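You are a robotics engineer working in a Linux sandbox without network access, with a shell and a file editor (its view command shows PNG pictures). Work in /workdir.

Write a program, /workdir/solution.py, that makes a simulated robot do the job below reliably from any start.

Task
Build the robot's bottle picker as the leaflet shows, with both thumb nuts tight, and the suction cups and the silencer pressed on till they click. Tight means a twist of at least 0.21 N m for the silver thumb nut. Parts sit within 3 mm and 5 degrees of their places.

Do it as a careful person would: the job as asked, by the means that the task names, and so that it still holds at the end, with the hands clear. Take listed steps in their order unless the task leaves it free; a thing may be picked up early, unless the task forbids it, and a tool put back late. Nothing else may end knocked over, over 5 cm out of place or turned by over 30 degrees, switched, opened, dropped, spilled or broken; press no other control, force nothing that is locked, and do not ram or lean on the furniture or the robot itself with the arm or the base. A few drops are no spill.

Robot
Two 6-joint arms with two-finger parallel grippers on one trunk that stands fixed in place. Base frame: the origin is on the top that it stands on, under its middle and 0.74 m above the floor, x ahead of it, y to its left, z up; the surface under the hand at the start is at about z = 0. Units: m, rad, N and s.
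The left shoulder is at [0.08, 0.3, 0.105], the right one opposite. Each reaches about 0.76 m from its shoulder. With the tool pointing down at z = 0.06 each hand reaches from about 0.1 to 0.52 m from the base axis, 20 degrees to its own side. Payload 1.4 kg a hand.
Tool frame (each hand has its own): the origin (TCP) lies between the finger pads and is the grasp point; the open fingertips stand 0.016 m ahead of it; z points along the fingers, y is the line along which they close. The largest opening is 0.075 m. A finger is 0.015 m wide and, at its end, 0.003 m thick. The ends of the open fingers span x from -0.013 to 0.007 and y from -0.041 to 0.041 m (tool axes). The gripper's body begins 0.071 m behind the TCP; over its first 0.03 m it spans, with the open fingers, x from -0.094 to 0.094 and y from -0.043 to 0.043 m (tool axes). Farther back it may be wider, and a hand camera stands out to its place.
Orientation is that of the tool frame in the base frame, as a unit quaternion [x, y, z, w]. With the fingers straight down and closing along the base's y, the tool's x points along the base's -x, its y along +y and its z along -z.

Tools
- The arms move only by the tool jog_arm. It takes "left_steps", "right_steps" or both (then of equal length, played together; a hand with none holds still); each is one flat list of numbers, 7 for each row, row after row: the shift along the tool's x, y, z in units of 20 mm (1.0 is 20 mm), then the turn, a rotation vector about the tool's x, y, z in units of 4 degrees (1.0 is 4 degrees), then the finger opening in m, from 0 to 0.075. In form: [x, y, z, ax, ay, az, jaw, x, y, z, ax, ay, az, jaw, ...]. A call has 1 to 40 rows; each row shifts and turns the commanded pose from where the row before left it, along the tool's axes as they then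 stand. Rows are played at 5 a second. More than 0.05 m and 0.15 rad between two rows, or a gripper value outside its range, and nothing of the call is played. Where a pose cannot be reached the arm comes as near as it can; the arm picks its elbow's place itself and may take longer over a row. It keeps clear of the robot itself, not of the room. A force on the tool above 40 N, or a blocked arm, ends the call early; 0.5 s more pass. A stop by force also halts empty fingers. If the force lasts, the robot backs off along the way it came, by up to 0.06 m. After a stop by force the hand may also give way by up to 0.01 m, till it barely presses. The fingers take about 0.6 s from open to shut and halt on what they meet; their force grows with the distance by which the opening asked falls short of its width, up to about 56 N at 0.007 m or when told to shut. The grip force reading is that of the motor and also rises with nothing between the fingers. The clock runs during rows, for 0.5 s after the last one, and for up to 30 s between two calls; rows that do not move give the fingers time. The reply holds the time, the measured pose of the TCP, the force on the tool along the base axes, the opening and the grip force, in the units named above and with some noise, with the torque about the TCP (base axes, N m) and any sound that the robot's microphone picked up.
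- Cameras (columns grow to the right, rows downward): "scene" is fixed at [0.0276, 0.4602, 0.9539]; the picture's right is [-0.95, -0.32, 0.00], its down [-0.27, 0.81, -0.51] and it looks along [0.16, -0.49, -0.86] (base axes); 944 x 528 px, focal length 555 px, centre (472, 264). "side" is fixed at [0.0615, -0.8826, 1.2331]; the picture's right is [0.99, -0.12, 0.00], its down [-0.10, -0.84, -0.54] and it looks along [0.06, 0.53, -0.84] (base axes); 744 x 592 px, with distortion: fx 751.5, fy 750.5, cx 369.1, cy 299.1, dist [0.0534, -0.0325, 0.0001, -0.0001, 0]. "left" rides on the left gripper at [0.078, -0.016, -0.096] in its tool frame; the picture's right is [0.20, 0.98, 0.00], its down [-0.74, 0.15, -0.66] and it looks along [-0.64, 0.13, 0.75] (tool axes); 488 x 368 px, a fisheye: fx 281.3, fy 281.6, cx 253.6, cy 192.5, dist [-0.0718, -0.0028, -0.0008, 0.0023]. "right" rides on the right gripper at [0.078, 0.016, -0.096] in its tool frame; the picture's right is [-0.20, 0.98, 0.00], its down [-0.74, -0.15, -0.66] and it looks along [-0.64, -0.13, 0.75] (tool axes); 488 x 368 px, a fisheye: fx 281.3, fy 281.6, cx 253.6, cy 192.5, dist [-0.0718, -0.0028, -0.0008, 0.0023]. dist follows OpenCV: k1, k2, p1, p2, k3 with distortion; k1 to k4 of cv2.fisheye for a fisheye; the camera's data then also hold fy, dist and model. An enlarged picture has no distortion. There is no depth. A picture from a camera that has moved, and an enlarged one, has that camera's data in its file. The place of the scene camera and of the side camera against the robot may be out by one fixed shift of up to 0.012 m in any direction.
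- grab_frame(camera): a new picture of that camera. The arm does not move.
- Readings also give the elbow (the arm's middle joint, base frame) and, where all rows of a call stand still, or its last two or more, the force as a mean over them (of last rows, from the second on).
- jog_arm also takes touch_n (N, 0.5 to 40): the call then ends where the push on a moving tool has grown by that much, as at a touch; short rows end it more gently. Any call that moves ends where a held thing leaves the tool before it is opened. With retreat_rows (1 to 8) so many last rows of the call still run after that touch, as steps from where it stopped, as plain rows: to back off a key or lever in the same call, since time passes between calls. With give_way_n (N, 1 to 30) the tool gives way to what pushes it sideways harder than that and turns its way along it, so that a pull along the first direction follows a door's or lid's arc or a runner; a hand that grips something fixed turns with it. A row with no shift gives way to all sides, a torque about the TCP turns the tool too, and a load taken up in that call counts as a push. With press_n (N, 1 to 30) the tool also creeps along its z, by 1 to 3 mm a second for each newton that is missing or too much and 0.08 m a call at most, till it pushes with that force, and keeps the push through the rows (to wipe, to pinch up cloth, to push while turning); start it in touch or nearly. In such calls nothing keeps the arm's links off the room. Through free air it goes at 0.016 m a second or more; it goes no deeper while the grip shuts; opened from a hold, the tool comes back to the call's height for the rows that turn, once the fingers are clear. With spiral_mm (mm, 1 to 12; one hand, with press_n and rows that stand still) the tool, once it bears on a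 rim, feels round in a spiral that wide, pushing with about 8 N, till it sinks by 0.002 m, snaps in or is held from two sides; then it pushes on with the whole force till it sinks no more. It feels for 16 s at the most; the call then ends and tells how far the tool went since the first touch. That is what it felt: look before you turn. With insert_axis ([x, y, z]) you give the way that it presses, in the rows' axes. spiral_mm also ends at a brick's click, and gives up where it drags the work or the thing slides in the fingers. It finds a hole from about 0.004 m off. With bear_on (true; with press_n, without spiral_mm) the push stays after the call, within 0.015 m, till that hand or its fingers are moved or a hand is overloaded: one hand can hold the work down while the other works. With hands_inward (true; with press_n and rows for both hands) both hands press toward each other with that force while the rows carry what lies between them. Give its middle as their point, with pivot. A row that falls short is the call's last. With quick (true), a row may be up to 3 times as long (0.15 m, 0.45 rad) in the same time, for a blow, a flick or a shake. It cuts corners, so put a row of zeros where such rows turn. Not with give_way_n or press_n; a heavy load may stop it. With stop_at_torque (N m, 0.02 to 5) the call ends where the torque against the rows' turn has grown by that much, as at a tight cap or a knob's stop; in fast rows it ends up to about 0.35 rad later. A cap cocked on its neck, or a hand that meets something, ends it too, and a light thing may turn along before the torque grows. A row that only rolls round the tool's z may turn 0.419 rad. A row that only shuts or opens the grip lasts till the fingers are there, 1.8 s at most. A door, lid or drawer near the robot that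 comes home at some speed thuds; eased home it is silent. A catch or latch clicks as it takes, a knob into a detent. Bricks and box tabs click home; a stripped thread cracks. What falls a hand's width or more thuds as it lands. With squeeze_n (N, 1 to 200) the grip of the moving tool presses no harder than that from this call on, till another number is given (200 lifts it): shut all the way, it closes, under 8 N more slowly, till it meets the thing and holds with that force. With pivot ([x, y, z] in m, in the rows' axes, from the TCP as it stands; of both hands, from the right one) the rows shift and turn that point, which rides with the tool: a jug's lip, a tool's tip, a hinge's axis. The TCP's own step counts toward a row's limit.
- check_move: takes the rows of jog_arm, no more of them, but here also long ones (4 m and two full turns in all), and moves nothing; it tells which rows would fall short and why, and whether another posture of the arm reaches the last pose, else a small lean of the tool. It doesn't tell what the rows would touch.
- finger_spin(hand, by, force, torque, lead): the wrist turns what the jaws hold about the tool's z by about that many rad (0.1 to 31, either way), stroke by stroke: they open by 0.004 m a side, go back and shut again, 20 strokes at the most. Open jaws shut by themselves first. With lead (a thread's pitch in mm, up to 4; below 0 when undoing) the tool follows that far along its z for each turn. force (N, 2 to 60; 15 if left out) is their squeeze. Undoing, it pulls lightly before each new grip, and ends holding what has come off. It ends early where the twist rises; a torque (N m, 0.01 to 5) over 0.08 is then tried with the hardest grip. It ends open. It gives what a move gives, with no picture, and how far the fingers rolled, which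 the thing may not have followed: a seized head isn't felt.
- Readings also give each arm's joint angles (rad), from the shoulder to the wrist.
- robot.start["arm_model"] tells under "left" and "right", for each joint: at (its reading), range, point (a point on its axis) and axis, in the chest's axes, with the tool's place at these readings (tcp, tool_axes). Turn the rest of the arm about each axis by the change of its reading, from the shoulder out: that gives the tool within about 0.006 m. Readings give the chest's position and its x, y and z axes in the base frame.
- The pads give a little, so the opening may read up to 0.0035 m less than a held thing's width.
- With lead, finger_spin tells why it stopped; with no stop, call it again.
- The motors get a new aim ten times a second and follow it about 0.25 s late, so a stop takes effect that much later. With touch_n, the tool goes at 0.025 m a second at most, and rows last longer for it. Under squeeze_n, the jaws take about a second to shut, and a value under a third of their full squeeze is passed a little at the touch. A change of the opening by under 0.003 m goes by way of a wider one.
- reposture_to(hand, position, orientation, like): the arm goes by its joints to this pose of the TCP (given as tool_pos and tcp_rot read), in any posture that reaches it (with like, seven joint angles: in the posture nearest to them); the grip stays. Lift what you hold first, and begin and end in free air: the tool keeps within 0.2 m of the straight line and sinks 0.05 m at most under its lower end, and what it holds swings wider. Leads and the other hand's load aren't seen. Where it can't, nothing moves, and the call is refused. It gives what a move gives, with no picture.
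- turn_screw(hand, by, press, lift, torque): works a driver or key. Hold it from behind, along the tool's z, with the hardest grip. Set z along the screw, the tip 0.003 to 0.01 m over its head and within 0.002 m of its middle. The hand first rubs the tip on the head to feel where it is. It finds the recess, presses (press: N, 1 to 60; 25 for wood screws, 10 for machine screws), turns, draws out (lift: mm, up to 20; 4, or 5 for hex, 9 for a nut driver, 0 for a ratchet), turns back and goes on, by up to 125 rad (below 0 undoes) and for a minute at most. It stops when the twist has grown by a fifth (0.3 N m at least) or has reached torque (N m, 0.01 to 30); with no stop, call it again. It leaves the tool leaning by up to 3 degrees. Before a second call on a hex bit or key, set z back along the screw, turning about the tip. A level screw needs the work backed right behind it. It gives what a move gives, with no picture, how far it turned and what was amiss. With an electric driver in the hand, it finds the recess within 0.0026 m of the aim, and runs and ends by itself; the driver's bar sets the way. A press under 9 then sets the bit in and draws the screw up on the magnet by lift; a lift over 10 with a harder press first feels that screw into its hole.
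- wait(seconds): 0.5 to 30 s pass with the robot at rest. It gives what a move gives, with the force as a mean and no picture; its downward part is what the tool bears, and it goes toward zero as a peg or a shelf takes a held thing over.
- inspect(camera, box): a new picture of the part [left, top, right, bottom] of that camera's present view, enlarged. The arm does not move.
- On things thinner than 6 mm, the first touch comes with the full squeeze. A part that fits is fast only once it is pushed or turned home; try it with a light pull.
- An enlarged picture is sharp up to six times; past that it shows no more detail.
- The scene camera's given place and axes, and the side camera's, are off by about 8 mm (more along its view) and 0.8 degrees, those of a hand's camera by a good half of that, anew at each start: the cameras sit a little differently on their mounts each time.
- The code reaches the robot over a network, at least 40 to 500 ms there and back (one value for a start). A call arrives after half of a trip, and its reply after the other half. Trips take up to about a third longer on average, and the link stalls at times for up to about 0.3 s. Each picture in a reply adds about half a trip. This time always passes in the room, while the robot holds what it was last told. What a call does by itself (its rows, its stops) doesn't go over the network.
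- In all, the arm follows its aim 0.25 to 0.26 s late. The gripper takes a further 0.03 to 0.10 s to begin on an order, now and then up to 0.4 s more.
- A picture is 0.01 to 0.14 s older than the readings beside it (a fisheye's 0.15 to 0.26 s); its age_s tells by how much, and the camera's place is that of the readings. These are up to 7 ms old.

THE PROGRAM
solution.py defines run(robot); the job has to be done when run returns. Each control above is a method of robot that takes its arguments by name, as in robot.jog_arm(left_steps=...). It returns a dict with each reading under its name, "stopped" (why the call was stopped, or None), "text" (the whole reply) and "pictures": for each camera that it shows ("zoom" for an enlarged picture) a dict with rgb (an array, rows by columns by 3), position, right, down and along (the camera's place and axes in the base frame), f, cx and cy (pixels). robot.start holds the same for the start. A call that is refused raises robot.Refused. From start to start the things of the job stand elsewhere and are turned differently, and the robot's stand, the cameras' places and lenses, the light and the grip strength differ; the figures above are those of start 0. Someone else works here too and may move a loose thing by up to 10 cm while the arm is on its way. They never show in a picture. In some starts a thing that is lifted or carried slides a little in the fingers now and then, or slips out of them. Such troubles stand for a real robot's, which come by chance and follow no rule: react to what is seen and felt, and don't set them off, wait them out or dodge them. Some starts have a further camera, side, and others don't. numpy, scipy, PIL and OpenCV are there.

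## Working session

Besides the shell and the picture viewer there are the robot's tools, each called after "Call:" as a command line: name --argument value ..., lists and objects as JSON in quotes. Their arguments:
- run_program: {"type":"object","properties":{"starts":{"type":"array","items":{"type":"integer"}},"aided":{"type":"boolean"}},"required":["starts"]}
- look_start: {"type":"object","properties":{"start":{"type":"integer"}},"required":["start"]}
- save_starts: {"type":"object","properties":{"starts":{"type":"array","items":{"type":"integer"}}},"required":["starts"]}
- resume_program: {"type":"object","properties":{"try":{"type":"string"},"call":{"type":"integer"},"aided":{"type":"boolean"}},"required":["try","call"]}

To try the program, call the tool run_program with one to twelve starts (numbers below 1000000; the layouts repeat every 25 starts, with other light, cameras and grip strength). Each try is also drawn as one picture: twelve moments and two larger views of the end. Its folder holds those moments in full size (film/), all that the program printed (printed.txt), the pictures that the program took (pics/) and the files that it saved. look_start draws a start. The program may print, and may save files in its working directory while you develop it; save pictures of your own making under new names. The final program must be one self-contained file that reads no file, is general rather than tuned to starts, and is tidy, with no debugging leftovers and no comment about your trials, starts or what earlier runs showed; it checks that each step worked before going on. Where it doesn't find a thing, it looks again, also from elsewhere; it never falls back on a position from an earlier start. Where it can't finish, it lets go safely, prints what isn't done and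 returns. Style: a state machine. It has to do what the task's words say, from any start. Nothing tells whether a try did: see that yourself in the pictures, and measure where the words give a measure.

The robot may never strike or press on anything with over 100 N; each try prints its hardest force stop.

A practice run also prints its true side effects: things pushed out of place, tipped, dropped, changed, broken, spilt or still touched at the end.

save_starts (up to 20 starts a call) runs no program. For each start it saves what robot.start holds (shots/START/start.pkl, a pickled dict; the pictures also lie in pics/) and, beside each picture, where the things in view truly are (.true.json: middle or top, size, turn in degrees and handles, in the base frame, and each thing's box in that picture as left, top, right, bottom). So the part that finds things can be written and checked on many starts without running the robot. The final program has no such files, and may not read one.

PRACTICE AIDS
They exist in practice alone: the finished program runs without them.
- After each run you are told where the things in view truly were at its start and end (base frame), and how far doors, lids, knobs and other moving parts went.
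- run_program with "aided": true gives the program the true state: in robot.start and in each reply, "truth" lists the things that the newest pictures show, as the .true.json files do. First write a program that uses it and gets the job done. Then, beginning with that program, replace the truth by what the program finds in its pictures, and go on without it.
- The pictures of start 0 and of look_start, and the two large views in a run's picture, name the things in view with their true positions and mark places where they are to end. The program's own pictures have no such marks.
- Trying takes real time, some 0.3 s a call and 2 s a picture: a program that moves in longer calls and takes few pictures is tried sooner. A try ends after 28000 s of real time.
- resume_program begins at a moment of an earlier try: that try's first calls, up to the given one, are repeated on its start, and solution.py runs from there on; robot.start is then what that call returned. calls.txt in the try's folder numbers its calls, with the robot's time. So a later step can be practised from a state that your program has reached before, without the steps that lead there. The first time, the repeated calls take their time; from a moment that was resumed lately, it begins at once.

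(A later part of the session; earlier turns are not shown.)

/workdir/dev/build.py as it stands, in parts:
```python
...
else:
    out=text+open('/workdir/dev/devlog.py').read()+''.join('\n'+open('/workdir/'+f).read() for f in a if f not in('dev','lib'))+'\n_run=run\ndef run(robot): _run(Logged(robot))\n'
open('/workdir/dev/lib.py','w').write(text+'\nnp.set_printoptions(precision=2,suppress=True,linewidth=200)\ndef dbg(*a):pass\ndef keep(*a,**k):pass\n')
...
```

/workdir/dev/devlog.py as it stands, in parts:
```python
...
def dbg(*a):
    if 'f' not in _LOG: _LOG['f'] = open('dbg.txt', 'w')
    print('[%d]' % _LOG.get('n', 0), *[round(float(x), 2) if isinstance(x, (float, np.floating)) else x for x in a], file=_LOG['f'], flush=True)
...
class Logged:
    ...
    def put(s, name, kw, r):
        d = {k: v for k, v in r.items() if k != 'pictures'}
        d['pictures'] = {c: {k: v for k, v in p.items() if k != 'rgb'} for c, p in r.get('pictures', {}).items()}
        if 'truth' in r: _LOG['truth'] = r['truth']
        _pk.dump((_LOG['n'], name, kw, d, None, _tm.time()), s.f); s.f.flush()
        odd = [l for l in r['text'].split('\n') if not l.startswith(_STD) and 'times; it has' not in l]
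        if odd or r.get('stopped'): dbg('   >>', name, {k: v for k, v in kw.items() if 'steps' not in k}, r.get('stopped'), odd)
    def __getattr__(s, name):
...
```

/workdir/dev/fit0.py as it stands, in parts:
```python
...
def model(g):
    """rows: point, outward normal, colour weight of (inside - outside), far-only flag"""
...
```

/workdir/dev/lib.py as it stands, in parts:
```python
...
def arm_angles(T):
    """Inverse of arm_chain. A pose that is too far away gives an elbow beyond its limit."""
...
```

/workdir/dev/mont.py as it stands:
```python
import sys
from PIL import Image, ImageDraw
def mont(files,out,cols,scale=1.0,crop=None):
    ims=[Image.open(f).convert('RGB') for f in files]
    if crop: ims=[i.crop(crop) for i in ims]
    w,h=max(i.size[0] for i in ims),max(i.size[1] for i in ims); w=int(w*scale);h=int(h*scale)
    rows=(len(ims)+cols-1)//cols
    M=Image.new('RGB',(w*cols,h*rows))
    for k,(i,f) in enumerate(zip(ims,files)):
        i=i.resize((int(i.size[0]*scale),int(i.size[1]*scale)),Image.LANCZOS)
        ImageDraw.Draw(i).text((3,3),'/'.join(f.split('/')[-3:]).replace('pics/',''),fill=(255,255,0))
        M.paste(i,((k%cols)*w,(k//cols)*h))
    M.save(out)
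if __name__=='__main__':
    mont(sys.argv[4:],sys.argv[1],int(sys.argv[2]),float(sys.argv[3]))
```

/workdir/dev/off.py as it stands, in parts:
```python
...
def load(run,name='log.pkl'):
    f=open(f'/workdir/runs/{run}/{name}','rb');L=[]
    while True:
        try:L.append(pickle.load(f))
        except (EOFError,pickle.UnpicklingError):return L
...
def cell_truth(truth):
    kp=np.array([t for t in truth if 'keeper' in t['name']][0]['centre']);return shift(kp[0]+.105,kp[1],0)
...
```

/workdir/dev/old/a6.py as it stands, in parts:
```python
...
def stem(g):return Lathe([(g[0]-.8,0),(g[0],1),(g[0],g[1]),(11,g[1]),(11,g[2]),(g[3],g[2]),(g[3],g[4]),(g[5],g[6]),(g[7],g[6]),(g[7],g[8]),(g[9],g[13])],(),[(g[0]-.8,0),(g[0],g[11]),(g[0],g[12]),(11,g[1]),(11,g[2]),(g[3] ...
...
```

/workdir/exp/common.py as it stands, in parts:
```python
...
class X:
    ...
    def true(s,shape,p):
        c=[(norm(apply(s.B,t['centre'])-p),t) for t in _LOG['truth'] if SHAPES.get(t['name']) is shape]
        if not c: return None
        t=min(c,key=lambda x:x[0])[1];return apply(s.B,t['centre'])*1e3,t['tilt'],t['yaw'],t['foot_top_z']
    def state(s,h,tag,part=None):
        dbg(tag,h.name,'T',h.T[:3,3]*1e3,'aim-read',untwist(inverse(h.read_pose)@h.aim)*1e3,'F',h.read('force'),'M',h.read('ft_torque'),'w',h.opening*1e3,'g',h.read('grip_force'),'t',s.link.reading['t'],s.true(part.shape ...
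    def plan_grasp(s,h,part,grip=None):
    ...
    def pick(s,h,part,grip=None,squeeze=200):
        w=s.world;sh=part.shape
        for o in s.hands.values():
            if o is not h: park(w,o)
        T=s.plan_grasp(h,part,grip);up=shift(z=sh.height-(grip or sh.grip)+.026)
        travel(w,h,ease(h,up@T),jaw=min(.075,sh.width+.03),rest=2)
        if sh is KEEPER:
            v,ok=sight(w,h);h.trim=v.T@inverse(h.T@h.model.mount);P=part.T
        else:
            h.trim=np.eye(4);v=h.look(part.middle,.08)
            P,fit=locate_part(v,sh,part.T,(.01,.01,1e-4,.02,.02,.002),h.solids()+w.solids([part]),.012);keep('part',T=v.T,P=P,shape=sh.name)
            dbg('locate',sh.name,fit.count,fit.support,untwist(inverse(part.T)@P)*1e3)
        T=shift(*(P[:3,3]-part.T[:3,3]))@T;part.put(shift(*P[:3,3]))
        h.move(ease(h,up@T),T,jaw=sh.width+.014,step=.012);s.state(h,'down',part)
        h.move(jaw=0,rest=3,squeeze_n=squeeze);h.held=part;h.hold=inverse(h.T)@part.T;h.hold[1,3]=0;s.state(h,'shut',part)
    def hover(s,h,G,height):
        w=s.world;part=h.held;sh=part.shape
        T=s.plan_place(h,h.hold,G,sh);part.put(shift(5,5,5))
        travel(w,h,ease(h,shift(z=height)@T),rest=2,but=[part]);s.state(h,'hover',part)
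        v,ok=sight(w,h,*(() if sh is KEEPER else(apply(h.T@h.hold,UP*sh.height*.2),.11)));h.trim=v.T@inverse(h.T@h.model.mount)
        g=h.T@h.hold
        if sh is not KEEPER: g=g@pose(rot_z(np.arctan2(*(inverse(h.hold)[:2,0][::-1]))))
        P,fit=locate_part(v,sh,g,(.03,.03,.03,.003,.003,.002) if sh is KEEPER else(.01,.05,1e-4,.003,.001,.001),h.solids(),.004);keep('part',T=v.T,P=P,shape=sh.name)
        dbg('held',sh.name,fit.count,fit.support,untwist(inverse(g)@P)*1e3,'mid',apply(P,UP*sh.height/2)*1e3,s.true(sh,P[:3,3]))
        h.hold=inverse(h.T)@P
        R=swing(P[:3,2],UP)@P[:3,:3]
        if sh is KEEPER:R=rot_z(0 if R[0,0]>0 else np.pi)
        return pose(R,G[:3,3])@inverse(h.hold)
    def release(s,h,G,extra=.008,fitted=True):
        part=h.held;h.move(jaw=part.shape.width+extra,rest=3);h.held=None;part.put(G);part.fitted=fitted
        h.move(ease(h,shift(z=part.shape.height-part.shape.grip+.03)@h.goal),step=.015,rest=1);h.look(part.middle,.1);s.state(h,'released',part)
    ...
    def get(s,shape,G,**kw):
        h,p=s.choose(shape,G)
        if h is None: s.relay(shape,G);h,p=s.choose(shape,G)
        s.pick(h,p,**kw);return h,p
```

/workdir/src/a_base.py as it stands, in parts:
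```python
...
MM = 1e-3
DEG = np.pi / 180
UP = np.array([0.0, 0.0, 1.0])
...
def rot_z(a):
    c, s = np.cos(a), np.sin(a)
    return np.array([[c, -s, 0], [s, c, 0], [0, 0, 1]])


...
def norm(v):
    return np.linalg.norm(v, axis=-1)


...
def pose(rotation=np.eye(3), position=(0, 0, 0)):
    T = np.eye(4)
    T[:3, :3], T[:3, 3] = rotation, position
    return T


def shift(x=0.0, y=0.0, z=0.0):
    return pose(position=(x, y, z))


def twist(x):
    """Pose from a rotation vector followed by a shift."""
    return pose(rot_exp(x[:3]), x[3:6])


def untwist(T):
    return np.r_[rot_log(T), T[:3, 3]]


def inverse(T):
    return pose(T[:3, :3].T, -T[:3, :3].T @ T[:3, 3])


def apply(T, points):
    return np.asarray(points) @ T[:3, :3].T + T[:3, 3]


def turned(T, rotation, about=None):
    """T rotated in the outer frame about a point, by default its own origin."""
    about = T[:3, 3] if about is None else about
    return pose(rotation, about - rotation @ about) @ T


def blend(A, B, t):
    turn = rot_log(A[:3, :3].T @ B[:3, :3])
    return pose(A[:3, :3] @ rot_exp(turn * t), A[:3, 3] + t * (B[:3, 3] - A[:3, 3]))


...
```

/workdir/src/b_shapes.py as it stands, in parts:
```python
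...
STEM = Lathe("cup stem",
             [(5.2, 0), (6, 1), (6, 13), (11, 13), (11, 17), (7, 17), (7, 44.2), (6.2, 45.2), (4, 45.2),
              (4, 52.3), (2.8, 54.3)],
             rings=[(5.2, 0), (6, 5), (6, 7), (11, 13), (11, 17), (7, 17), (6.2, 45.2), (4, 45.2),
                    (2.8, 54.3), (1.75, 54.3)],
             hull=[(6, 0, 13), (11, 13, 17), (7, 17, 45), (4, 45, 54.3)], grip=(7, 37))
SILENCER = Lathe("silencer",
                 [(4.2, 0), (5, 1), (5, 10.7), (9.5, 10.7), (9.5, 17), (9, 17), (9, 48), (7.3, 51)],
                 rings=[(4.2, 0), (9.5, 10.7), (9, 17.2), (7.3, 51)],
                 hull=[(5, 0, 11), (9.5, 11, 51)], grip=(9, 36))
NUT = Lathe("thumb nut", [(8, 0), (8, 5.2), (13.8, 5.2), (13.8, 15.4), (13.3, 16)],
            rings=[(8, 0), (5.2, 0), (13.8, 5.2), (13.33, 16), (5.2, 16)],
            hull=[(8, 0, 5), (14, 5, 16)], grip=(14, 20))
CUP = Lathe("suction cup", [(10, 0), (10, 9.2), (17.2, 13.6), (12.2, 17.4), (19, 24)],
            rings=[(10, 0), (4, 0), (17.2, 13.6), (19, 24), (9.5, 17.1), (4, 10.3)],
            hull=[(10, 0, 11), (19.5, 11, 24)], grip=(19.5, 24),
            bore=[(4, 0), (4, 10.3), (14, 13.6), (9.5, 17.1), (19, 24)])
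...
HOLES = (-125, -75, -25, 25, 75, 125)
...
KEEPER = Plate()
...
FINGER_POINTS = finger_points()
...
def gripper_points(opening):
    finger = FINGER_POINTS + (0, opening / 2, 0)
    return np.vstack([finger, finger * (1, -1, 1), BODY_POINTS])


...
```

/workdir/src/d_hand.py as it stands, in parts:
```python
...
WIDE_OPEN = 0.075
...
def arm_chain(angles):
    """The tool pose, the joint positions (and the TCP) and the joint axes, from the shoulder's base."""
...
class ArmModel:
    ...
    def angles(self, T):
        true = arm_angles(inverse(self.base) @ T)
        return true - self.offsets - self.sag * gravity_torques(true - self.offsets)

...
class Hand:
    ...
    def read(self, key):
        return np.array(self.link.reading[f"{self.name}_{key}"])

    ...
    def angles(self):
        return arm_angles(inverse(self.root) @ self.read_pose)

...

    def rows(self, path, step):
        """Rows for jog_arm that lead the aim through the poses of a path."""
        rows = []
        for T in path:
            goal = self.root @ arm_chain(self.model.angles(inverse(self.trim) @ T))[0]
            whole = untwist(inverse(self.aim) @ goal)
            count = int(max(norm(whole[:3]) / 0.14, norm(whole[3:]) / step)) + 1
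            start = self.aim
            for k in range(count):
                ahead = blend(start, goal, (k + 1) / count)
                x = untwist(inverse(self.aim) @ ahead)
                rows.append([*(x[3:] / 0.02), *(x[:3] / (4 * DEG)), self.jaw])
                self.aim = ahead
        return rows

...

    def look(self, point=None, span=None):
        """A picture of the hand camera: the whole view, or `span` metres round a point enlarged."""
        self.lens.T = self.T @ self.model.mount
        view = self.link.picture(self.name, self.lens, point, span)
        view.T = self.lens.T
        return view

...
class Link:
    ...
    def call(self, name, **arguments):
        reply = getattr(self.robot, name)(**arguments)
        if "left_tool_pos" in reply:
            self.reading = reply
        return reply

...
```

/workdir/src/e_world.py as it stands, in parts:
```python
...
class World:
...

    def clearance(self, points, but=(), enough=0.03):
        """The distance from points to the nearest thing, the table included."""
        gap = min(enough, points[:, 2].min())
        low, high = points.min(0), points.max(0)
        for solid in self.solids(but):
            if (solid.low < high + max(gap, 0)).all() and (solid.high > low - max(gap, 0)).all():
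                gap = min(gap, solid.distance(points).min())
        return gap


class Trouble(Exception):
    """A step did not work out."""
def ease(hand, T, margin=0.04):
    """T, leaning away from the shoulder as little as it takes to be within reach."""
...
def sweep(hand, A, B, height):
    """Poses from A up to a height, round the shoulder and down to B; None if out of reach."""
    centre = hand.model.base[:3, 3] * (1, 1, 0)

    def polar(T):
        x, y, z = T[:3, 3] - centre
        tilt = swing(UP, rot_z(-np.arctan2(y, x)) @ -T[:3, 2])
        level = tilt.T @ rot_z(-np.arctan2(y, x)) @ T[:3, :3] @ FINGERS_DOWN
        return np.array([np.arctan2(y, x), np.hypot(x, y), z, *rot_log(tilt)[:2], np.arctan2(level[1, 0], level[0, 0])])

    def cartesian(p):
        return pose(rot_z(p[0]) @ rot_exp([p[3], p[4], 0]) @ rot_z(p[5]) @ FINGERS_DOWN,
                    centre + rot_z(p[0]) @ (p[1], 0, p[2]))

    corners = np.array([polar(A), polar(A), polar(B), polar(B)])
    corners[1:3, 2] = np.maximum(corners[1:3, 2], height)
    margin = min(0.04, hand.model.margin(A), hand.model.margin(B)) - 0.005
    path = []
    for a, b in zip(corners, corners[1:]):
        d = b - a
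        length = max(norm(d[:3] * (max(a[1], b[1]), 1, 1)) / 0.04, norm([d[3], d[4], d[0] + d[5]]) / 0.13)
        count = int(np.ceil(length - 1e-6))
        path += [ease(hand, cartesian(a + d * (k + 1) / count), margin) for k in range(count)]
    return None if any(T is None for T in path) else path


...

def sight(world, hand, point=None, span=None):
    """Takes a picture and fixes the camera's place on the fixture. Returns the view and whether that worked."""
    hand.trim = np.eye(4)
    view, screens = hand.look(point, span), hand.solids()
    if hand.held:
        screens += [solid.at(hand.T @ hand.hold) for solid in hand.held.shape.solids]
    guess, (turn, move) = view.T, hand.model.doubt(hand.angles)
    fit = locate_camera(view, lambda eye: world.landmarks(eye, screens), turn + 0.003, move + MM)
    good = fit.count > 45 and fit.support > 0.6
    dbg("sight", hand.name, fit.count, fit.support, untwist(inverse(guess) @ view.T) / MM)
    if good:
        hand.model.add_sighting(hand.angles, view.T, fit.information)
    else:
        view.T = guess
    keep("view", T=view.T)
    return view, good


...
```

```bash
cd /workdir; cut -c1-260 runs/008_start0/dbg.txt
```

```text
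[3] mount 56 1.0 [ 2.49 -4.18  0.04  3.27  1.74  5.04]
[5] mount 58 1.0 [ 0.67 -3.93 -0.16  3.31  1.59  4.35]
[7] sight left 459 0.93 [ -3.87 -19.76  -1.3   -8.09  -2.97  -4.91]
[9] sight left 253 0.97 [ 8.81  2.23 -6.28  0.21 -2.24  0.83]
[11] sight left 211 0.95 [ 4.64 -3.73 -2.1   1.84  0.46 -0.12]
[13] sight left 451 0.97 [ 3.17 -6.12  0.62  1.24  0.83  0.01]
[15] sight left 217 0.93 [ 1.78 -0.67  2.88  0.74  0.84 -0.23]
[17] sight left 227 0.91 [ 2.47  0.3  -2.6  -0.21  0.58 -0.58]
[17] model [ -2.44   5.41  -9.4   -2.54 -13.58  -4.95   1.09 -13.79  -2.44   0.81  -6.8   -0.22   2.85  -4.91  -0.47   3.45   1.63   4.67  -0.     0.4   -0.19  -0.55  -2.24  -0.  ]
[20] mount 58 1.0 [-5.64 -1.29  4.41  2.6   0.15 -9.27]
[22] mount 58 1.0 [-6.08  0.25  2.42  2.39  0.02 -9.19]
[24] sight right 321 0.98 [-43.65  28.95 -28.63  -9.16  -1.65   0.44]
[26] sight right 272 0.97 [-3.2   1.04 -1.21  0.5  -1.85 -0.93]
[28] sight right 210 0.96 [-1.66  0.05  5.53 -1.2   0.34 -0.29]
[30] sight right 282 0.97 [ 1.22 -2.84 -2.13  0.04 -0.17 -0.72]
[32] sight right 283 1.0 [-2.97  0.14 -1.18 -1.05 -0.38  0.04]
[34] sight right 211 1.0 [-1.55  0.39 -3.69  0.59 -0.98 -0.84]
[34] model [  0.22   1.07  -5.27  -9.73 -34.77  40.88  -1.17  -8.54   0.22  -4.74  -2.91   0.49  -5.11  -1.88   2.64   2.66   0.02  -9.42  -0.    -0.28  -0.12  -0.36  -1.63  -0.  ]
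[37] locate cup stem 165 0.92 [-3.38  0.72 -0.   -0.92 -0.73  0.65]
[38] down left T [-162.15  251.41   37.94] aim-read [-0.28  0.53 -6.91  0.92  0.17  0.32] F [ 1.5 -0.4  0.4] M [ 0.04  0.03 -0.01] w 27.9 g 0.1 t 82.9 (array([-161.,  253.,   27.]), 0, -23.0, [0.0, 0.055])
[39] shut left T [-161.74  252.31   37.55] aim-read [ 1.12 -0.89 -1.25  0.02 -0.23 -0.09] F [-0.7 -0.3 -0.6] M [ 0.03 -0.02 -0.02] w 12.6 g 56.2 t 84.6 (array([-162.,  253.,   27.]), 0, -23.0, [0.0, 0.055])
[40] hover left T [ -0.15 121.91  94.07] aim-read [0. 0. 0. 0. 0. 0.] F [-1.4  1.2 -0.9] M [-0.02  0.02  0.03] w 12.6 g 56.3 t 87.6 (array([  1., 122.,  85.]), 1, -67.0, [0.058, 0.113])
[41] sight left 108 0.87 [0.86 4.23 2.13 0.12 0.92 0.61]
[41] held cup stem 117 0.82 [ 0.1   1.94 -0.    0.79 -0.01  0.61] mid [  0.49 121.21  85.  ] (array([  1., 122.,  85.]), 1, -67.0, [0.058, 0.113])
[42] above left T [ -1.32 125.47  85.5 ] aim-read [ 1.1  -1.21  0.13 -0.22  1.12 -0.78] F [ 0.4 -1.3 -0.6] M [0.01 0.   0.04] w 12.6 g 56.1 t 89.6 (array([ -1., 126.,  76.]), 0, -68.0, [0.049, 0.103])
[43]    >> jog_arm {'touch_n': 6} stopped in row 6 (left hand): the force on the tool changed by as much as was asked; the commanded pose now lies on the row's line, as far along as the tool got ["stopped in row 6 (left hand): the force on the tool changed by 
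[43] touch left T [ -1.27 124.34  67.92] aim-read [0. 0. 0. 0. 0. 0.] F [-0.6  0.  -0.8] M [-0.02  0.   -0.01] w 12.6 g 56.2 t 92.2 (array([  0., 126.,  59.]), 0, -68.0, [0.032, 0.086])
[43] depth -0.36
[44] rest left T [ -0.87 125.04  67.93] aim-read [ 0.   -0.    0.76 -0.78  0.22 -0.  ] F [0.1 0.3 0.1] M [0.04 0.01 0.02] w 12.6 g 55.0 t 93.8 (array([  0., 126.,  59.]), 0, -68.0, [0.032, 0.086])
[47] released left T [ -1.41 125.06 112.98] aim-read [-7.99 -1.16  0.75 -0.38  0.54 -2.23] F [-0.3 -0.8 -0.1] M [-0.03  0.   -0.01] w 21.6 g 0.0 t 97.5 (array([  0., 126.,  59.]), 0, -68.0, [0.032, 0.086])
[49] locate cup stem 160 0.89 [ 1.64  7.15  0.   -1.98  0.54 -0.32]
[50] down left T [102.81 143.67  38.05] aim-read [0. 0. 0. 0. 0. 0.] F [0.1 0.3 0.7] M [-0.03  0.   -0.03] w 27.7 g 0.0 t 102.5 (array([104., 141.,  27.]), 0, 93.0, [0.0, 0.055])
[51] shut left T [102.32 144.37  36.47] aim-read [-2.61  1.08 -0.01 -0.13  0.85 -1.6 ] F [0.6 0.2 1.6] M [-0.03 -0.04  0.  ] w 12.4 g 55.7 t 104.2 (array([102., 143.,  27.]), 0, 93.0, [0.0, 0.055])
[52] hover left T [ 3.31 75.71 91.11] aim-read [0. 0. 0. 0. 0. 0.] F [ 1.5 -1.  -0.2] M [-0.02 -0.03 -0.01] w 12.4 g 55.9 t 106.6 (array([ 2., 74., 81.]), 0, 78.0, [0.054, 0.109])
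[53] sight left 216 0.79 [3.95 0.4  2.76 1.15 0.75 0.82]
[53] held cup stem 110 0.83 [ 5.36 -4.9   0.    0.13  0.05 -0.33] mid [ 1.69 73.23 80.68] (array([ 2., 74., 81.]), 0, 78.0, [0.054, 0.109])
[54] above left T [ 0.67 77.67 86.86] aim-read [-5.26 -3.36  3.75  0.34  1.79 -0.24] F [ 0.2 -1.3  1.2] M [ 0.02  0.01 -0.01] w 12.4 g 55.9 t 108.6 (array([-2., 77., 78.]), 0, 78.0, [0.05, 0.105])
[55] touch left T [ 1.2  76.56 68.66] aim-read [0. 0. 0. 0. 0. 0.] F [ 0.8 -0.8  0.8] M [0.   0.01 0.  ] w 12.4 g 55.7 t 110.7 (array([ 0., 76., 60.]), 1, 78.0, [0.033, 0.087])
[55] depth -0.45
[56] rest left T [ 1.2  76.56 68.56] aim-read [-0.52  1.93  0.01  0.    0.   -0.1 ] F [-0.1  0.1  0.3] M [ 0.   -0.02  0.01] w 12.4 g 55.6 t 112.2 (array([ 0., 76., 60.]), 1, 78.0, [0.032, 0.087])
[59] released left T [  1.07  76.99 112.96] aim-read [0. 0. 0. 0. 0. 0.] F [-0.7 -0.3 -1. ] M [0.   0.01 0.01] w 21.6 g 0.1 t 115.9 (array([ 0., 76., 59.]), 0, 78.0, [0.032, 0.086])
[61] locate cup stem 151 0.84 [-1.06 -2.24 -0.    0.34  0.4   0.95]
[62] down left T [-228.11  196.8    40.14] aim-read [0. 0. 0. 0. 0. 0.] F [ 0.3 -0.3  0. ] M [-0.01  0.04  0.02] w 27.7 g 0.0 t 123.9 (array([-227.,  196.,   27.]), 0, 88.0, [0.0, 0.055])
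[63] shut left T [-227.9   196.99   39.55] aim-read [ 1.42 -2.45  2.46  0.07 -0.28 -0.6 ] F [ 0.3 -1.1  0.2] M [0.   0.02 0.  ] w 12.4 g 55.8 t 126.0 (array([-227.,  196.,   27.]), 1, 88.0, [0.0, 0.055])
[64] hover left T [-0.78 24.06 95.63] aim-read [ 1.96 -0.48  0.77  0.15  0.36  0.04] F [-0.9  1.1 -0.6] M [ 0.01  0.   -0.03] w 12.4 g 55.9 t 129.7 (array([ 0., 24., 85.]), 1, 163.0, [0.058, 0.112])
[65] sight left 174 0.72 [ 8.49  0.16 -0.84 -1.07  0.93 -0.13]
[65] held cup stem 117 0.83 [ 6.43  7.25 -0.    0.38  0.05  0.54] mid [ 0.52 23.79 84.79] (array([ 0., 24., 85.]), 1, 163.0, [0.058, 0.112])
[66] above left T [-0.92 25.36 87.13] aim-read [ 1.46 -0.31  0.01  0.32 -0.84 -0.95] F [ 1.5 -1.8 -0.1] M [ 0.    0.02 -0.02] w 12.4 g 56.1 t 131.7 (array([-2., 25., 76.]), 0, 163.0, [0.049, 0.103])
[67]    >> jog_arm {'touch_n': 6} stopped in row 6 (left hand): the force on the tool changed by as much as was asked; the commanded pose now lies on the row's line, as far along as the tool got ["stopped in row 6 (left hand): the force on the tool changed by 
[67] touch left T [ 0.1  24.7  70.21] aim-read [0. 0. 0. 0. 0. 0.] F [-1.9  1.9 -0.4] M [ 0.01  0.02 -0.02] w 12.4 g 56.1 t 134.0 (array([ 0., 25., 60.]), 0, 163.0, [0.032, 0.087])
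[67] depth 0.15
[68] rest left T [ 0.52 24.38 69.99] aim-read [ 6.3   0.45 -1.85  0.07  0.49 -0.2 ] F [-1.6  1.9  0.1] M [ 0.03 -0.01 -0.01] w 12.4 g 55.8 t 135.6 (array([ 0., 25., 59.]), 0, 163.0, [0.032, 0.087])
[71] released left T [  0.61  24.16 116.83] aim-read [ 1.44  0.77 -1.85 -0.02  0.81 -0.68] F [-0.8  1.5 -1.1] M [0.02 0.01 0.03] w 21.5 g 0.1 t 139.2 (array([ 0., 25., 59.]), 0, 163.0, [0.032, 0.086])
[73] locate silencer 30 0.28 [  1.61   9.68   0.    -0.12 -10.04  -1.6 ]
[74] down left T [80.87 91.76 34.82] aim-read [-5.39 -8.4  -7.56 -0.57  0.48  0.44] F [-1.1  0.  -0.7] M [ 0.01  0.01 -0.03] w 32.8 g 0.2 t 148.8 (array([75., 72.,  9.]), 90, -12.0, [-0.003, 0.022])
[75] shut left T [80.58 92.06 33.82] aim-read [-8.78 -5.47 -3.85 -0.56  0.9  -0.56] F [-0.7  1.2 -0.4] M [0. 0. 0.] w 0.0 g 43.5 t 150.7 (array([75., 72.,  9.]), 90, -12.0, [-0.003, 0.022])
[76] hover left T [-174.92   51.04   51.37] aim-read [ 2.81 -3.09 -4.01 -0.35 -0.03  0.98] F [-0.8  0.8  0.6] M [0.   0.01 0.01] w 0.0 g 43.3 t 154.4 (array([75., 72.,  9.]), 90, -12.0, [-0.003, 0.022])
[77] sight left 24 0.73 [-0.64  0.36  0.68 -0.01  0.67  0.61]
[77] held silencer 1 0.02 [-0.32 -0.2  -0.   -0.    0.03 -0.  ] mid [-175.11   50.43   41.46] (array([75., 72.,  9.]), 90, -12.0, [-0.003, 0.022])
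[78] set left T [-174.74   51.86   32.91] aim-read [ 3.48 -5.91  0.01 -1.09 -0.37  0.51] F [-0.2 -0.6  0.2] M [ 0.   -0.03  0.01] w 0.0 g 42.9 t 157.0 (array([75., 72.,  9.]), 90, -12.0, [-0.003, 0.022])
[81] released left T [-174.75   51.79   75.05] aim-read [0. 0. 0. 0. 0. 0.] F [-0.2  0.3 -0.4] M [0.   0.01 0.  ] w 32.0 g 0.1 t 160.8 (array([75., 72.,  9.]), 90, -12.0, [-0.003, 0.022])
[84] locate silencer 4 0.04 [ 0.04  0.63  0.   17.52  4.29  0.14]
[85] down right T [-157.79   54.61   36.98] aim-read [ 1.4  -6.69  1.98  0.24 -0.41  0.87] F [-0.1  0.2  0.6] M [-0.01  0.02 -0.01] w 31.8 g 0.1 t 175.2 (array([75., 72.,  9.]), 90, -12.0, [-0.003, 0.022])
[86] shut right T [-158.08   54.61   36.2 ] aim-read [ 0.24 -5.13  4.81  0.16 -0.66  0.06] F [0.2 0.  0.1] M [0.   0.04 0.  ] w 0.0 g 42.6 t 176.9 (array([75., 72.,  9.]), 90, -12.0, [-0.003, 0.022])
[87] hover right T [61.35  2.49 91.95] aim-read [0. 0. 0. 0. 0. 0.] F [0.8 0.5 1.2] M [-0.03  0.03  0.  ] w 0.0 g 43.1 t 181.3 (array([75., 72.,  9.]), 90, -12.0, [-0.003, 0.022])
[88] sight right 122 0.85 [ 0.95 -1.11 -2.06  0.19 -0.7  -0.51]
[88] held silencer 4 0.08 [-1.78 -8.95 -0.   -3.52 -1.52  0.13] mid [58.21  2.25 81.37] (array([75., 72.,  9.]), 90, -12.0, [-0.003, 0.022])
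[89] above right T [64.54 -1.17 84.58] aim-read [ 3.15 -4.19  5.72 -0.9  -0.15 -0.59] F [1.2 0.3 0.1] M [-0.03 -0.01  0.  ] w 0.0 g 42.6 t 183.5 (array([75., 72.,  9.]), 90, -12.0, [-0.003, 0.022])
[90] touch right T [63.87 -1.12 67.39] aim-read [-0.7  -3.11  8.28 -0.28 -0.44  0.21] F [1.4 1.6 0.6] M [-0.02 -0.01 -0.01] w 0.0 g 42.6 t 185.4 (array([75., 72.,  9.]), 90, -12.0, [-0.003, 0.022])
[90] depth -2.81
[91] push right T [63.57 -1.02 66.39] aim-read [-0.99 -3.2   8.29  0.02 -0.44  0.72] F [ 0.1 -0.3  0.3] M [ 0.   -0.01 -0.01] w 0.0 g 42.6 t 186.9 (array([75., 72.,  9.]), 90, -12.0, [-0.003, 0.022])
[91] depth -3.81
[92] push right T [63.28 -1.14 64.6 ] aim-read [-1.29 -3.29  8.31  0.18 -0.62  0.45] F [1.2 1.4 0. ] M [-0.01  0.01 -0.01] w 0.0 g 43.1 t 188.4 (array([75., 72.,  9.]), 90, -12.0, [-0.003, 0.022])
[92] depth -5.61
[93] push right T [63.08 -0.94 63.6 ] aim-read [-1.59 -3.38  8.32  0.44 -0.49  0.96] F [1.4 0.2 0.5] M [-0.02  0.02  0.01] w 0.0 g 42.6 t 189.9 (array([75., 72.,  9.]), 90, -12.0, [-0.003, 0.022])
[93] depth -6.61
[94] push right T [62.9  -1.25 61.8 ] aim-read [ 0.03 -4.03  8.29  0.41 -0.79  0.69] F [-0.1  0.3  0. ] M [-0.01 -0.01 -0.02] w 0.0 g 43.4 t 191.4 (array([75., 72.,  9.]), 90, -12.0, [-0.003, 0.022])
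[94] depth -8.4
[95] push right T [63.38 -1.07 60.9 ] aim-read [-4.1  -3.    8.39  0.09 -0.28  1.33] F [-0.6 -0.1  0. ] M [-0.03  0.03  0.02] w 0.0 g 43.0 t 192.9 (array([75., 72.,  9.]), 90, -12.0, [-0.003, 0.022])
[95] depth -9.3
[96] push right T [63.29 -0.97 59.9 ] aim-read [-2.49 -3.65  8.36  0.22 -0.17  1.86] F [ 0.  -0.5  1.7] M [ 0.01 -0.01 -0.02] w 0.0 g 42.8 t 194.5 (array([75., 72.,  9.]), 90, -12.0, [-0.003, 0.022])
[96] depth -10.3
[97] push right T [63.28 -1.18 59.52] aim-read [0. 0. 0. 0. 0. 0.] F [-0.1  0.8  5.2] M [-0.04 -0.02 -0.01] w 0.0 g 43.5 t 195.9 (array([75., 72.,  9.]), 90, -12.0, [-0.003, 0.022])
[97] depth -10.69
[98] push right T [63.18 -1.49 59.23] aim-read [-0.86 -2.01  0.04 -0.06 -0.22  1.24] F [-0.5  0.8  7. ] M [-0.02 -0.02  0.  ] w 0.0 g 43.5 t 197.4 (array([75., 72.,  9.]), 90, -12.0, [-0.003, 0.022])
[98] depth -10.97
[101] released right T [64.38  1.55 99.44] aim-read [0. 0. 0. 0. 0. 0.] F [-0.9 -0.4 -0.3] M [ 0.   -0.02  0.02] w 26.2 g 0.1 t 201.0 (array([75., 72.,  9.]), 90, -12.0, [-0.003, 0.022])
```

```bash
cd /workdir && cat > dev/t5.py <<'EOF'
from off import *
run=sys.argv[1];L=load(run)
def rp(d,h): return pose(Rotation.from_quat(d[h+'_tcp_rot']).as_matrix(),d[h+'_tool_pos'])
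aim={h:rp(L[0][3],h) for h in('left','right')}
for n,name,kw,d,_,t in L[1:int(sys.argv[2])]:
    for h in aim:
        if h+'_steps' in kw:
            R=np.reshape(kw[h+'_steps'],(-1,7));root=shift(.06,.3 if h=='left' else -.3,.105);a0=arm_angles(inverse(root)@aim[h])
            for r in R:
                if r[:6].any(): a0=arm_angles(inverse(root)@aim[h])
                aim[h]=aim[h]@twist([*(r[3:6]*4*DEG),*(r[:3]*.02)])
            rest=int(np.argmax(np.r_[R[::-1,:6].any(1),True]));a=arm_angles(inverse(root)@aim[h])
            print(n,h[0],len(R),rest,'err',(rp(d,h)[:3,3]-aim[h][:3,3])*1e3,'dq',((arm_angles(inverse(root)@rp(d,h))-a)*1e3).round(0),''.join('+' if x>2e-3 else '-' if x<-2e-3 else '0' for x in a-a0),'STOP' if d['stopped'] else '')
            if d['stopped']:aim[h]=rp(d,h)
print([ (name,round(t-L[n-1][5],1),round(d.get('t',0),1)) for n,name,kw,d,_,t in L[36:48]])
EOF
python3 dev/t5.py 008_start0 70
```

```text
1 r 13 0 err [ 0.02 -0.56  0.18] dq [ 1. -4.  2. -5. -3. -4.] --++00 
2 l 4 4 err [ 0.1 -0.3  0.1] dq [-1.  1. -1.  1.  0. -1.] 000000 
4 l 4 4 err [ 0.1 -0.3  0.2] dq [-1.  1. -2.  1.  0. -1.] 000000 
6 l 10 1 err [-0.47 -0.47 -0.2 ] dq [ 0. -1.  2. -3. -6. -7.] --+00+ 
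8 l 20 1 err [-0.54  1.08 -0.09] dq [ 2.  1. -0.  4. -4.  6.] --+-0- 
10 l 6 1 err [-0.61 -0.57  0.11] dq [-3. -3.  3. -3.  1.  2.] +0000- 
12 l 12 1 err [ 0.88  0.08 -0.85] dq [-1. 11. -8.  6.  1. -8.] +-+-0+ 
14 l 5 1 err [ 1.57  0.37 -0.75] dq [ 5.  3.  0. -6. -3. -0.] +-+++0 
16 l 5 1 err [0.95 0.64 0.27] dq [  4.   2.  -3.  -1.  -0. -14.] --++0+ 
18 l 15 0 err [ 1.64  0.95 -2.01] dq [-4.  2.  5. -9. -2.  3.] ++-+0- 
19 r 4 4 err [-0.08  0.74  0.28] dq [ 1. -6.  5. -3. -2. -4.] 000000 
21 r 4 4 err [-0.48  1.34 -0.22] dq [-0. -6.  8. -2. -2. -3.] 000000 
23 r 21 1 err [-0.83  1.27  0.85] dq [ 3. -2. -1. -2.  3.  5.] ++-+0- 
25 r 7 1 err [1.6  0.57 0.13] dq [ 3.  7. -5. -1. -5. -6.] --++++ 
27 r 5 1 err [ 1.11  0.09 -0.24] dq [  3.  -1.   0.  -5.  -5. -10.] -+-+0+ 
29 r 16 1 err [-1.21  0.75 -0.43] dq [-0.  6. -2.  2.  8. -4.] +-+00+ 
31 r 5 1 err [-0.64 -0.48 -0.  ] dq [-2. -8.  8. -6.  2. -1.] -+-+0+ 
33 r 10 1 err [-1.19  1.06  0.8 ] dq [ 1.  4. -9.  5.  5. -6.] ++-+0+ 
35 r 30 0 err [-0.28 -0.71  0.94] dq [-1. -4. -1. -3.  0.  6.] --++0- 
36 l 26 2 err [-0.41  0.85 -0.15] dq [ 5. -1.  1.  3. -4. -6.] --+-0- 
38 l 5 0 err [-0.81 -0.09  0.16] dq [-1. -1. -1.  3. -5. -7.] 0++-00 
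39 l 3 3 err [-0.41  0.81 -0.24] dq [ 3. -1.  2.  2. -3. -5.] 000000 
40 l 10 2 err [-0.53 -2.47 -0.66] dq [-4.  4. -4. -2. -4.  5.] ++-+0- 
42 l 2 1 err [-1.18 -1.55 -1.45] dq [-4. -1.  6. -8. -2.  6.] +0+-0- 
43 l 6 0 err [-1.13 -2.74  1.98] dq [-4. -1. -7.  5. -7. -3.] 0++-00 STOP
44 l 3 3 err [0.4 0.7 0. ] dq [ 2. -1.  1. -0. -0. -1.] 000000 
45 l 3 3 err [0.  0.8 0.1] dq [ 1. -0.  0.  2.  1. -0.] 000000 
46 l 5 1 err [-0.11  0.66 -2.23] dq [1. 6. 2. 1. 1. 0.] 00-+00 
48 l 5 2 err [1.95 1.04 0.37] dq [ 3.  3. -6.  1.  4.  1.] ++-+0- 
50 l 5 0 err [0.89 2.08 1.38] dq [ 4. -6.  4. -2.  4. -3.] 0++-00 
51 l 3 3 err [ 0.39  2.78 -0.22] dq [ 5. -5. 10. -5.  3. -4.] 000000 
52 l 7 2 err [ 2.07  1.45 -1.84] dq [ 4.  4.  3. -3.  7. -7.] --++0+ 
54 l 2 1 err [ 0.9   2.86 -2.07] dq [ 2.  2.  7. -1. 11. -1.] +-+--- 
55 l 6 0 err [1.54 1.91 0.75] dq [ 0. -4.  5. -3. 13. -0.] 00+-00 
56 l 3 3 err [1.54 1.91 0.65] dq [ 1. -3.  4. -2. 12. -1.] 000000 
57 l 3 3 err [1.24 1.61 0.45] dq [ 1. -4.  5. -3.  9. -1.] 000000 
58 l 5 1 err [ 0.88  1.91 -2.25] dq [ 1. -2. 13. -9.  9.  1.] 00-+00 
60 l 19 2 err [ 0.19  1.11 -0.47] dq [ 0. -3.  3. -0.  3. -2.] +-++0+ 
62 l 5 0 err [-0.36  2.28 -0.4 ] dq [ 1. -9.  8.  1.  3. -1.] 0++-00 
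63 l 3 3 err [-0.16  2.48 -1.  ] dq [ 3. -5.  8.  0.  3. -0.] 000000 
64 l 14 2 err [-0.23  1.97  0.04] dq [ 2. -6. 10. -2.  3. -1.] ++-+0+ 
66 l 2 1 err [-0.94  2.96 -0.95] dq [  2. -13.  24. -10.   3.  -3.] 0++-00 
67 l 6 0 err [0.15 2.33 3.15] dq [  3. -14.  10.  -1.   2.  -2.] 00+-00 STOP
68 l 3 3 err [ 0.4 -0.3 -0.2] dq [ -0.  10. -15.  11.   1.  -2.] 000000 
69 l 3 3 err [ 0.2  0.4 -1.3] dq [ 1.  7. -6.  5.  1. -3.] 000000 
[('jog_arm', 6.0, 80.2), ('inspect', 1.9, 0), ('jog_arm', 1.7, 82.9), ('jog_arm', 1.5, 84.6), ('jog_arm', 3.8, 87.6), ('inspect', 2.3, 0), ('jog_arm', 1.8, 89.6), ('jog_arm', 3.1, 92.2), ('jog_arm', 1.8, 93.8), ('jog_arm', 2.1, 95.5), ('jog_arm', 1.6, 97.5), ('inspect', 1.5, 0)]
```

```bash
cd /workdir && cat > dev/tr.py <<'EOF'
"""changes of the truth along an aided run"""
from off import *
L=load(sys.argv[1]);pat=sys.argv[2] if len(sys.argv)>2 else '';a=int(sys.argv[3]) if len(sys.argv)>3 else 0;b=int(sys.argv[4]) if len(sys.argv)>4 else 9999
B=inverse(cell_truth(L[0][3]['truth']));old=None
for n,name,kw,d,_,t in L:
    cur={(t['name'],tuple(t['centre']),t['tilt']) for t in d.get('truth',[]) if pat in t['name']}
    if old is not None and a<=n<=b:
        for c in cur-old: print(n,name,c[0],apply(B,c[1])*1e3,c[2])
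    old=cur|(old or set()) if False else cur
EOF
python3 dev/tr.py 008_start0 silencer; python3 dev/mont.py pics/m1.png 4 0.7 runs/008_start0/pics/{037,041,047,049,053,059,065,073}_zoom.png
```

```text
52 jog_arm exhaust silencer [75. 72.  9.] 90Traceback (most recent call last):
  File "/workdir/dev/mont.py", line 15, in <module>
    mont(sys.argv[4:],sys.argv[1],int(sys.argv[2]),float(sys.argv[3]))
    ~~~~^^^^^^^^^^^^^^^^^^^^^^^^^^^^^^^^^^^^^^^^^^^^^^^^^^^^^^^^^^^^^^
  File "/workdir/dev/mont.py", line 4, in mont
    ims=[Image.open(f).convert('RGB') for f in files]
         ~~~~~~~~~~^^^
    fp = builtins.open(filename, "rb")
FileNotFoundError: [Errno 2] No such file or directory: 'runs/008_start0/pics/037_zoom.png'
```

View /workdir/pics/m1.png

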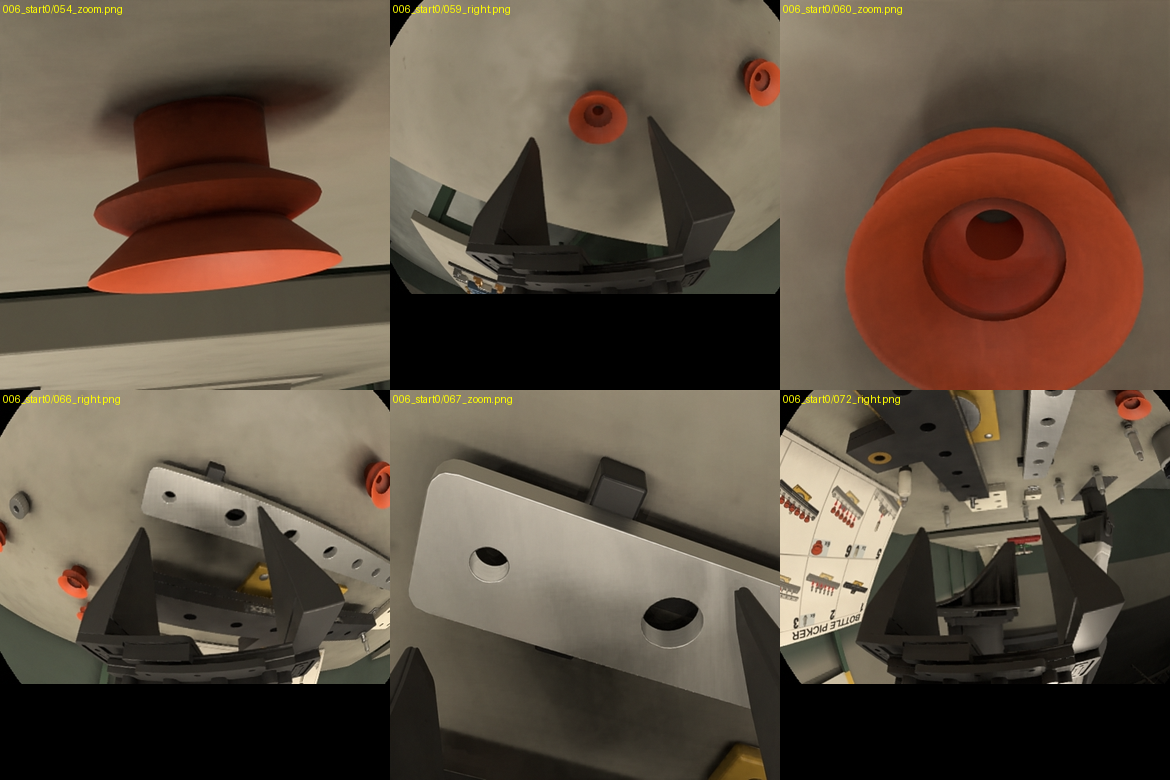

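```bash
cd /workdir && ls runs/008_start0/pics | grep png | tr '\n' ' ' | cut -c1-600; python3 - <<'EOF'
s=open('src/d_hand.py').read()
i=s.index('    def rows(self');j=s.index('    def look(self')
s=s[:i]+'''    def aims(self, path, step):
        """The poses, as the robot reads them, that lead from the present aim along a path in small steps."""
        aims = [self.aim]
        for T in path:
            start, goal = aims[-1], self.root @ arm_chain(self.model.angles(inverse(self.trim) @ T))[0]
            whole = untwist(inverse(start) @ goal)
            count = int(max(norm(whole[:3]) / 0.145, norm(whole[3:]) / step)) + 1
            aims += [blend(start, goal, (k + 1) / count) for k in range(count)]
        return aims

    def move(self, *path, jaw=None, step=0.03, rest=0, **options):
        """Plays a path, then `rest` still rows. Returns why it was stopped, or None."""
        self.jaw = self.jaw if jaw is None else float(np.clip(jaw, 0, WIDE_OPEN))
        aims, stopped = self.aims(path, step), None
        aims += aims[-1:] * rest
        while len(aims) > 1 and not stopped:
            played, aims = aims[:41], aims[40:]
            changes = [untwist(inverse(a) @ b) for a, b in zip(played, played[1:])]
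            steps = [float(v) for x in changes for v in (*(x[3:] / 0.02), *(x[:3] / (4 * DEG)), self.jaw)]
            stopped = self.link.call("jog_arm", **{self.name + "_steps": steps}, **options)["stopped"]
            self.aim = played[-1]
            if stopped:
                reached = inverse(self.read_pose)
                self.aim = min((blend(a, b, t) for a, b in zip(played, played[1:]) for t in np.linspace(0, 1, 13)),
                               key=lambda T: norm(untwist(reached @ T) * (0.1, 0.1, 0.1, 1, 1, 1)))
        lag = untwist(inverse(self.aim) @ self.read_pose)
        if "press_n" in options:
            self.aim = pose(self.aim[:3, :3], self.read("tool_pos"))
        elif norm(lag[:3]) > 3 * DEG or norm(lag[3:]) > 12 * MM:
            self.aim = self.read_pose
        return stopped

    def resync(self):
        """In free air the hand rests near its aim: draws the reckoned aim towards the reading."""
        self.aim = blend(self.aim, self.read_pose, 0.3)

'''+s[j:]
open('src/d_hand.py','w').write(s)
s=open('src/e_world.py').read()
s=s.replace('''    def clearance(self, points, but=(), enough=0.03):
        """The distance from points to the nearest thing, the table included."""
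        gap = min(enough, points[:, 2].min())''','''    def clearance(self, points, but=(), floor=0.0):
        """The distance, up to 0.03, from points to the nearest thing or to a floor."""
        gap = min(0.03, points[:, 2].min() - floor)''')
i=s.index('    path = []\n    for a, b in zip(corners');j=s.index('def sight(')
s=s[:i]+'''    legs = []
    for a, b in zip(corners, corners[1:]):
        d = b - a
        length = max(norm(d[:3] * (max(a[1], b[1]), 1, 1.5)) / 0.04, norm([d[3], d[4], d[0] + d[5]]) / 0.13)
        count = int(np.ceil(length - 1e-6))
        legs.append([ease(hand, cartesian(a + d * t), margin) for t in np.linspace(0, 1, count + 1)])
    return None if any(T is None for leg in legs for T in leg) else legs


def travel(world, hand, T, jaw=None, rest=1):
    """Moves a hand, with what it holds, over everything on the table to a pose."""
    points = gripper_points(hand.opening)
    if hand.held:
        points = np.vstack([points, apply(hand.hold, hand.held.shape.points)])
    elif jaw is not None:
        points = np.vstack([points, gripper_points(jaw)[:2 * len(FINGER_POINTS)]])

    def room(leg, floor=0.0):
        leg = leg + [blend(a, b, 0.5) for a, b in zip(leg, leg[1:])]
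        return min(world.clearance(apply(P, points), [hand.held], floor) for P in leg)

    start, ways = hand.goal, []
    for height in np.arange(0.09, 0.32, 0.015):
        legs = sweep(hand, start, T, height)
        if legs:
            spare = min(room(legs[0]) - min(room([start]) - 3 * MM, 6 * MM), room(legs[1], STEM.height) - 0.018,
                        room(legs[2]) - min(room([T]) - 3 * MM, 6 * MM))
            ways.append((spare, legs))
            if spare >= 0:
                break
    spare, legs = max(ways, key=lambda way: way[0], default=(-1, None))
    if spare < -5 * MM:
        raise Trouble(f"no free way for the {hand.name} hand")
    path = legs[0][1:] + legs[1][len(legs[0]) == 1:] + legs[2][len(legs[2]) == 1:]
    stopped = hand.move(*path, jaw=jaw, step=0.048, rest=rest)
    if stopped:
        raise Trouble(f"the {hand.name} hand was stopped on its way: {stopped}")
    hand.resync()


'''+s[j:]
open('src/e_world.py','w').write(s)
s=open('exp/common.py').read()
s=s.replace(",rest=2,but=[part])",",rest=2)").replace("h.move(ease(h,up@T),T,jaw=sh.width+.014,step=.012)","h.move(ease(h,up@T),ease(h,up@T),T,jaw=sh.width+.014,step=.012,rest=1)")
s=s.replace("dbg(tag,h.name,'T',h.T[:3,3]*1e3,'aim-read',untwist(inverse(h.read_pose)@h.aim)*1e3,'F',h.read('force'),'M',h.read('ft_torque'),'w',h.opening*1e3,'g',h.read('grip_force'),'t',s.link.reading['t'],","dbg(tag,h.name[0],(h.T[:3,3]*1e3).round(1),'lag',((h.read_pose-h.aim)[:3,3]*1e3).round(1),'F',h.read('force'),'Mz',h.read('ft_torque')[2],'w',h.opening*1e3,")
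s=s.replace("return apply(s.B,t['centre'])*1e3,t['tilt'],t['yaw'],t['foot_top_z']","return 'TRUE %d %d %d tilt %d yaw %d'%(*np.round(apply(s.B,t['centre'])*1e3),t['tilt'],t['yaw'])")
s+='''    def stem(s,y):
        G=shift(0,y*MM,32*MM);h,p=s.get(STEM,G);T=s.hover(h,G,.025)
        h.move(shift(z=.018)@T,shift(z=.018)@T,shift(z=-.003)@T,step=.004,touch_n=6);s.state(h,'touch %.1f'%((h.T[2,3]-T[2,3])*1e3),p)
        if h.T[2,3]-T[2,3]>.003:
            h.move(rest=10,press_n=8,spiral_mm=4);s.state(h,'spiral %.1f'%((h.T[2,3]-T[2,3])*1e3),p)
            h.move(rest=3);s.state(h,'rest',p)
        s.release(h,G)
'''
open('exp/common.py','w').write(s)
s=open('dev/devlog.py').read()
s=s.replace("r.get('stopped'), odd)","odd)")
open('dev/devlog.py','w').write(s)
EOF
cat > exp/e5.py <<'EOF'
def spin(s,h,p,angle,drop=0,**kw):
    A=h.goal;c=(A@h.hold)[:3,3];n=int(abs(angle)/.13)+1
    return h.move(*[shift(z=-drop*(k+1)/n)@turned(A,rot_z(angle*(k+1)/n),c) for k in range(n)],**kw)
def run(robot):
    import os;print(os.getcwd(),os.listdir('.'),os.path.exists('/workdir/src'))
    s=X(robot);cy=round(-s.B[1,3],2)
    def d(h,T):return ' %.1f'%((h.T[2,3]-T[2,3])*1e3)
    if cy==-.05:
        G=shift(.06,0,.0343);h,p=s.get(SILENCER,G);T=s.hover(h,G,.022)
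        h.move(shift(z=.015)@T,shift(z=.015)@T,shift(z=-.003)@T,step=.004,touch_n=6);s.state(h,'touch'+d(h,T),p)
        for k in range(8):
            st=h.move(shift(z=-.0015)@h.goal,rest=2);s.state(h,'push'+d(h,T),p)
            if st or h.read('force')[2]>30:break
        s.release(h,G)
        for y in(-25,-75): s.stem(y)
        for y,grip in((-25,.024),(-75,.019)):
            G=shift(0,y*MM,.0773);h,p=s.get(CUP,G,grip=grip);T=s.hover(h,G,.025)
            h.move(shift(z=.015)@T,shift(z=.015)@T,shift(z=-.003)@T,step=.004,touch_n=6);s.state(h,'touch'+d(h,T),p)
            if y==-25:
              for k in range(8):
                st=h.move(shift(z=-.0015)@h.goal,rest=2);s.state(h,'push'+d(h,T),p)
                if st or h.read('force')[2]>30:break
            else:
                h.move(rest=10,press_n=25,spiral_mm=4);s.state(h,'spiral'+d(h,T),p)
                h.move(rest=3);s.state(h,'rest',p)
            s.release(h,G)
    elif cy==-.15:
        G=shift(0,.175,.049);h,p=s.get(NUT,G);T=s.hover(h,G,.035)
        h.move(shift(z=.022)@T,shift(z=.022)@T,shift(z=.005)@T,step=.004,touch_n=4);s.state(h,'touch'+d(h,T),p);h.look(G[:3,3]+UP*.02,.08)
        for k in range(4):
            s.link.call('finger_spin',hand=h.name,by=15,force=20,torque=.35,lead=1.25);h.aim=h.read_pose;s.state(h,'fspin'+d(h,T),p);h.look(G[:3,3]+UP*.02,.08)
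    elif cy==.15:
        G=shift(0,.175,.049);h,p=s.get(NUT,G);T=s.hover(h,G,.035)
        h.move(shift(z=.022)@T,shift(z=.022)@T,shift(z=.005)@T,step=.004,touch_n=4);s.state(h,'touch'+d(h,T),p);h.look(G[:3,3]+UP*.02,.08)
        for k in range(6):
            a=-1.8-h.angles[5]
            st=spin(s,h,p,a,-a/2/np.pi*.00125,stop_at_torque=.3);s.state(h,'spin %.1f'%a+d(h,T),p)
            h.move(jaw=.04,rest=2);spin(s,h,p,3.6);s.state(h,'back',p);h.move(jaw=0,rest=2);s.state(h,'shut',p)
        h.look(G[:3,3]+UP*.02,.08)
    else:
        for y in HOLES[::-1]: s.stem(y)
        G=shift(z=.049);h,p=s.get(KEEPER,G);T=s.hover(h,G,.052)
        h.move(shift(z=.042)@T,shift(z=.042)@T,shift(z=-.003)@T,step=.004,touch_n=6);s.state(h,'touch'+d(h,T),p);h.look()
        if h.T[2,3]-T[2,3]>.003:
            h.move(rest=10,press_n=8,spiral_mm=4);s.state(h,'spiral'+d(h,T),p)
        s.release(h,G)
EOF
python3 dev/build.py exp/common.py exp/e5.py
```

```text
000_left.png 000_right.png 000_scene.png 000_side.png 004_zoom.png 006_zoom.png 009_left.png 012_left.png 014_left.png 017_left.png 019_left.png 022_left.png 026_zoom.png 028_zoom.png 031_right.png 033_right.png 036_right.png 038_right.png 041_right.png 044_right.png 049_zoom.png 054_zoom.png 061_zoom.png 064_zoom.png 069_zoom.png 076_zoom.png 079_zoom.png 084_zoom.png 091_zoom.png 094_zoom.png 099_zoom.png 103_zoom.png 107_zoom.png 112_zoom.png 127_zoom.png 
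```

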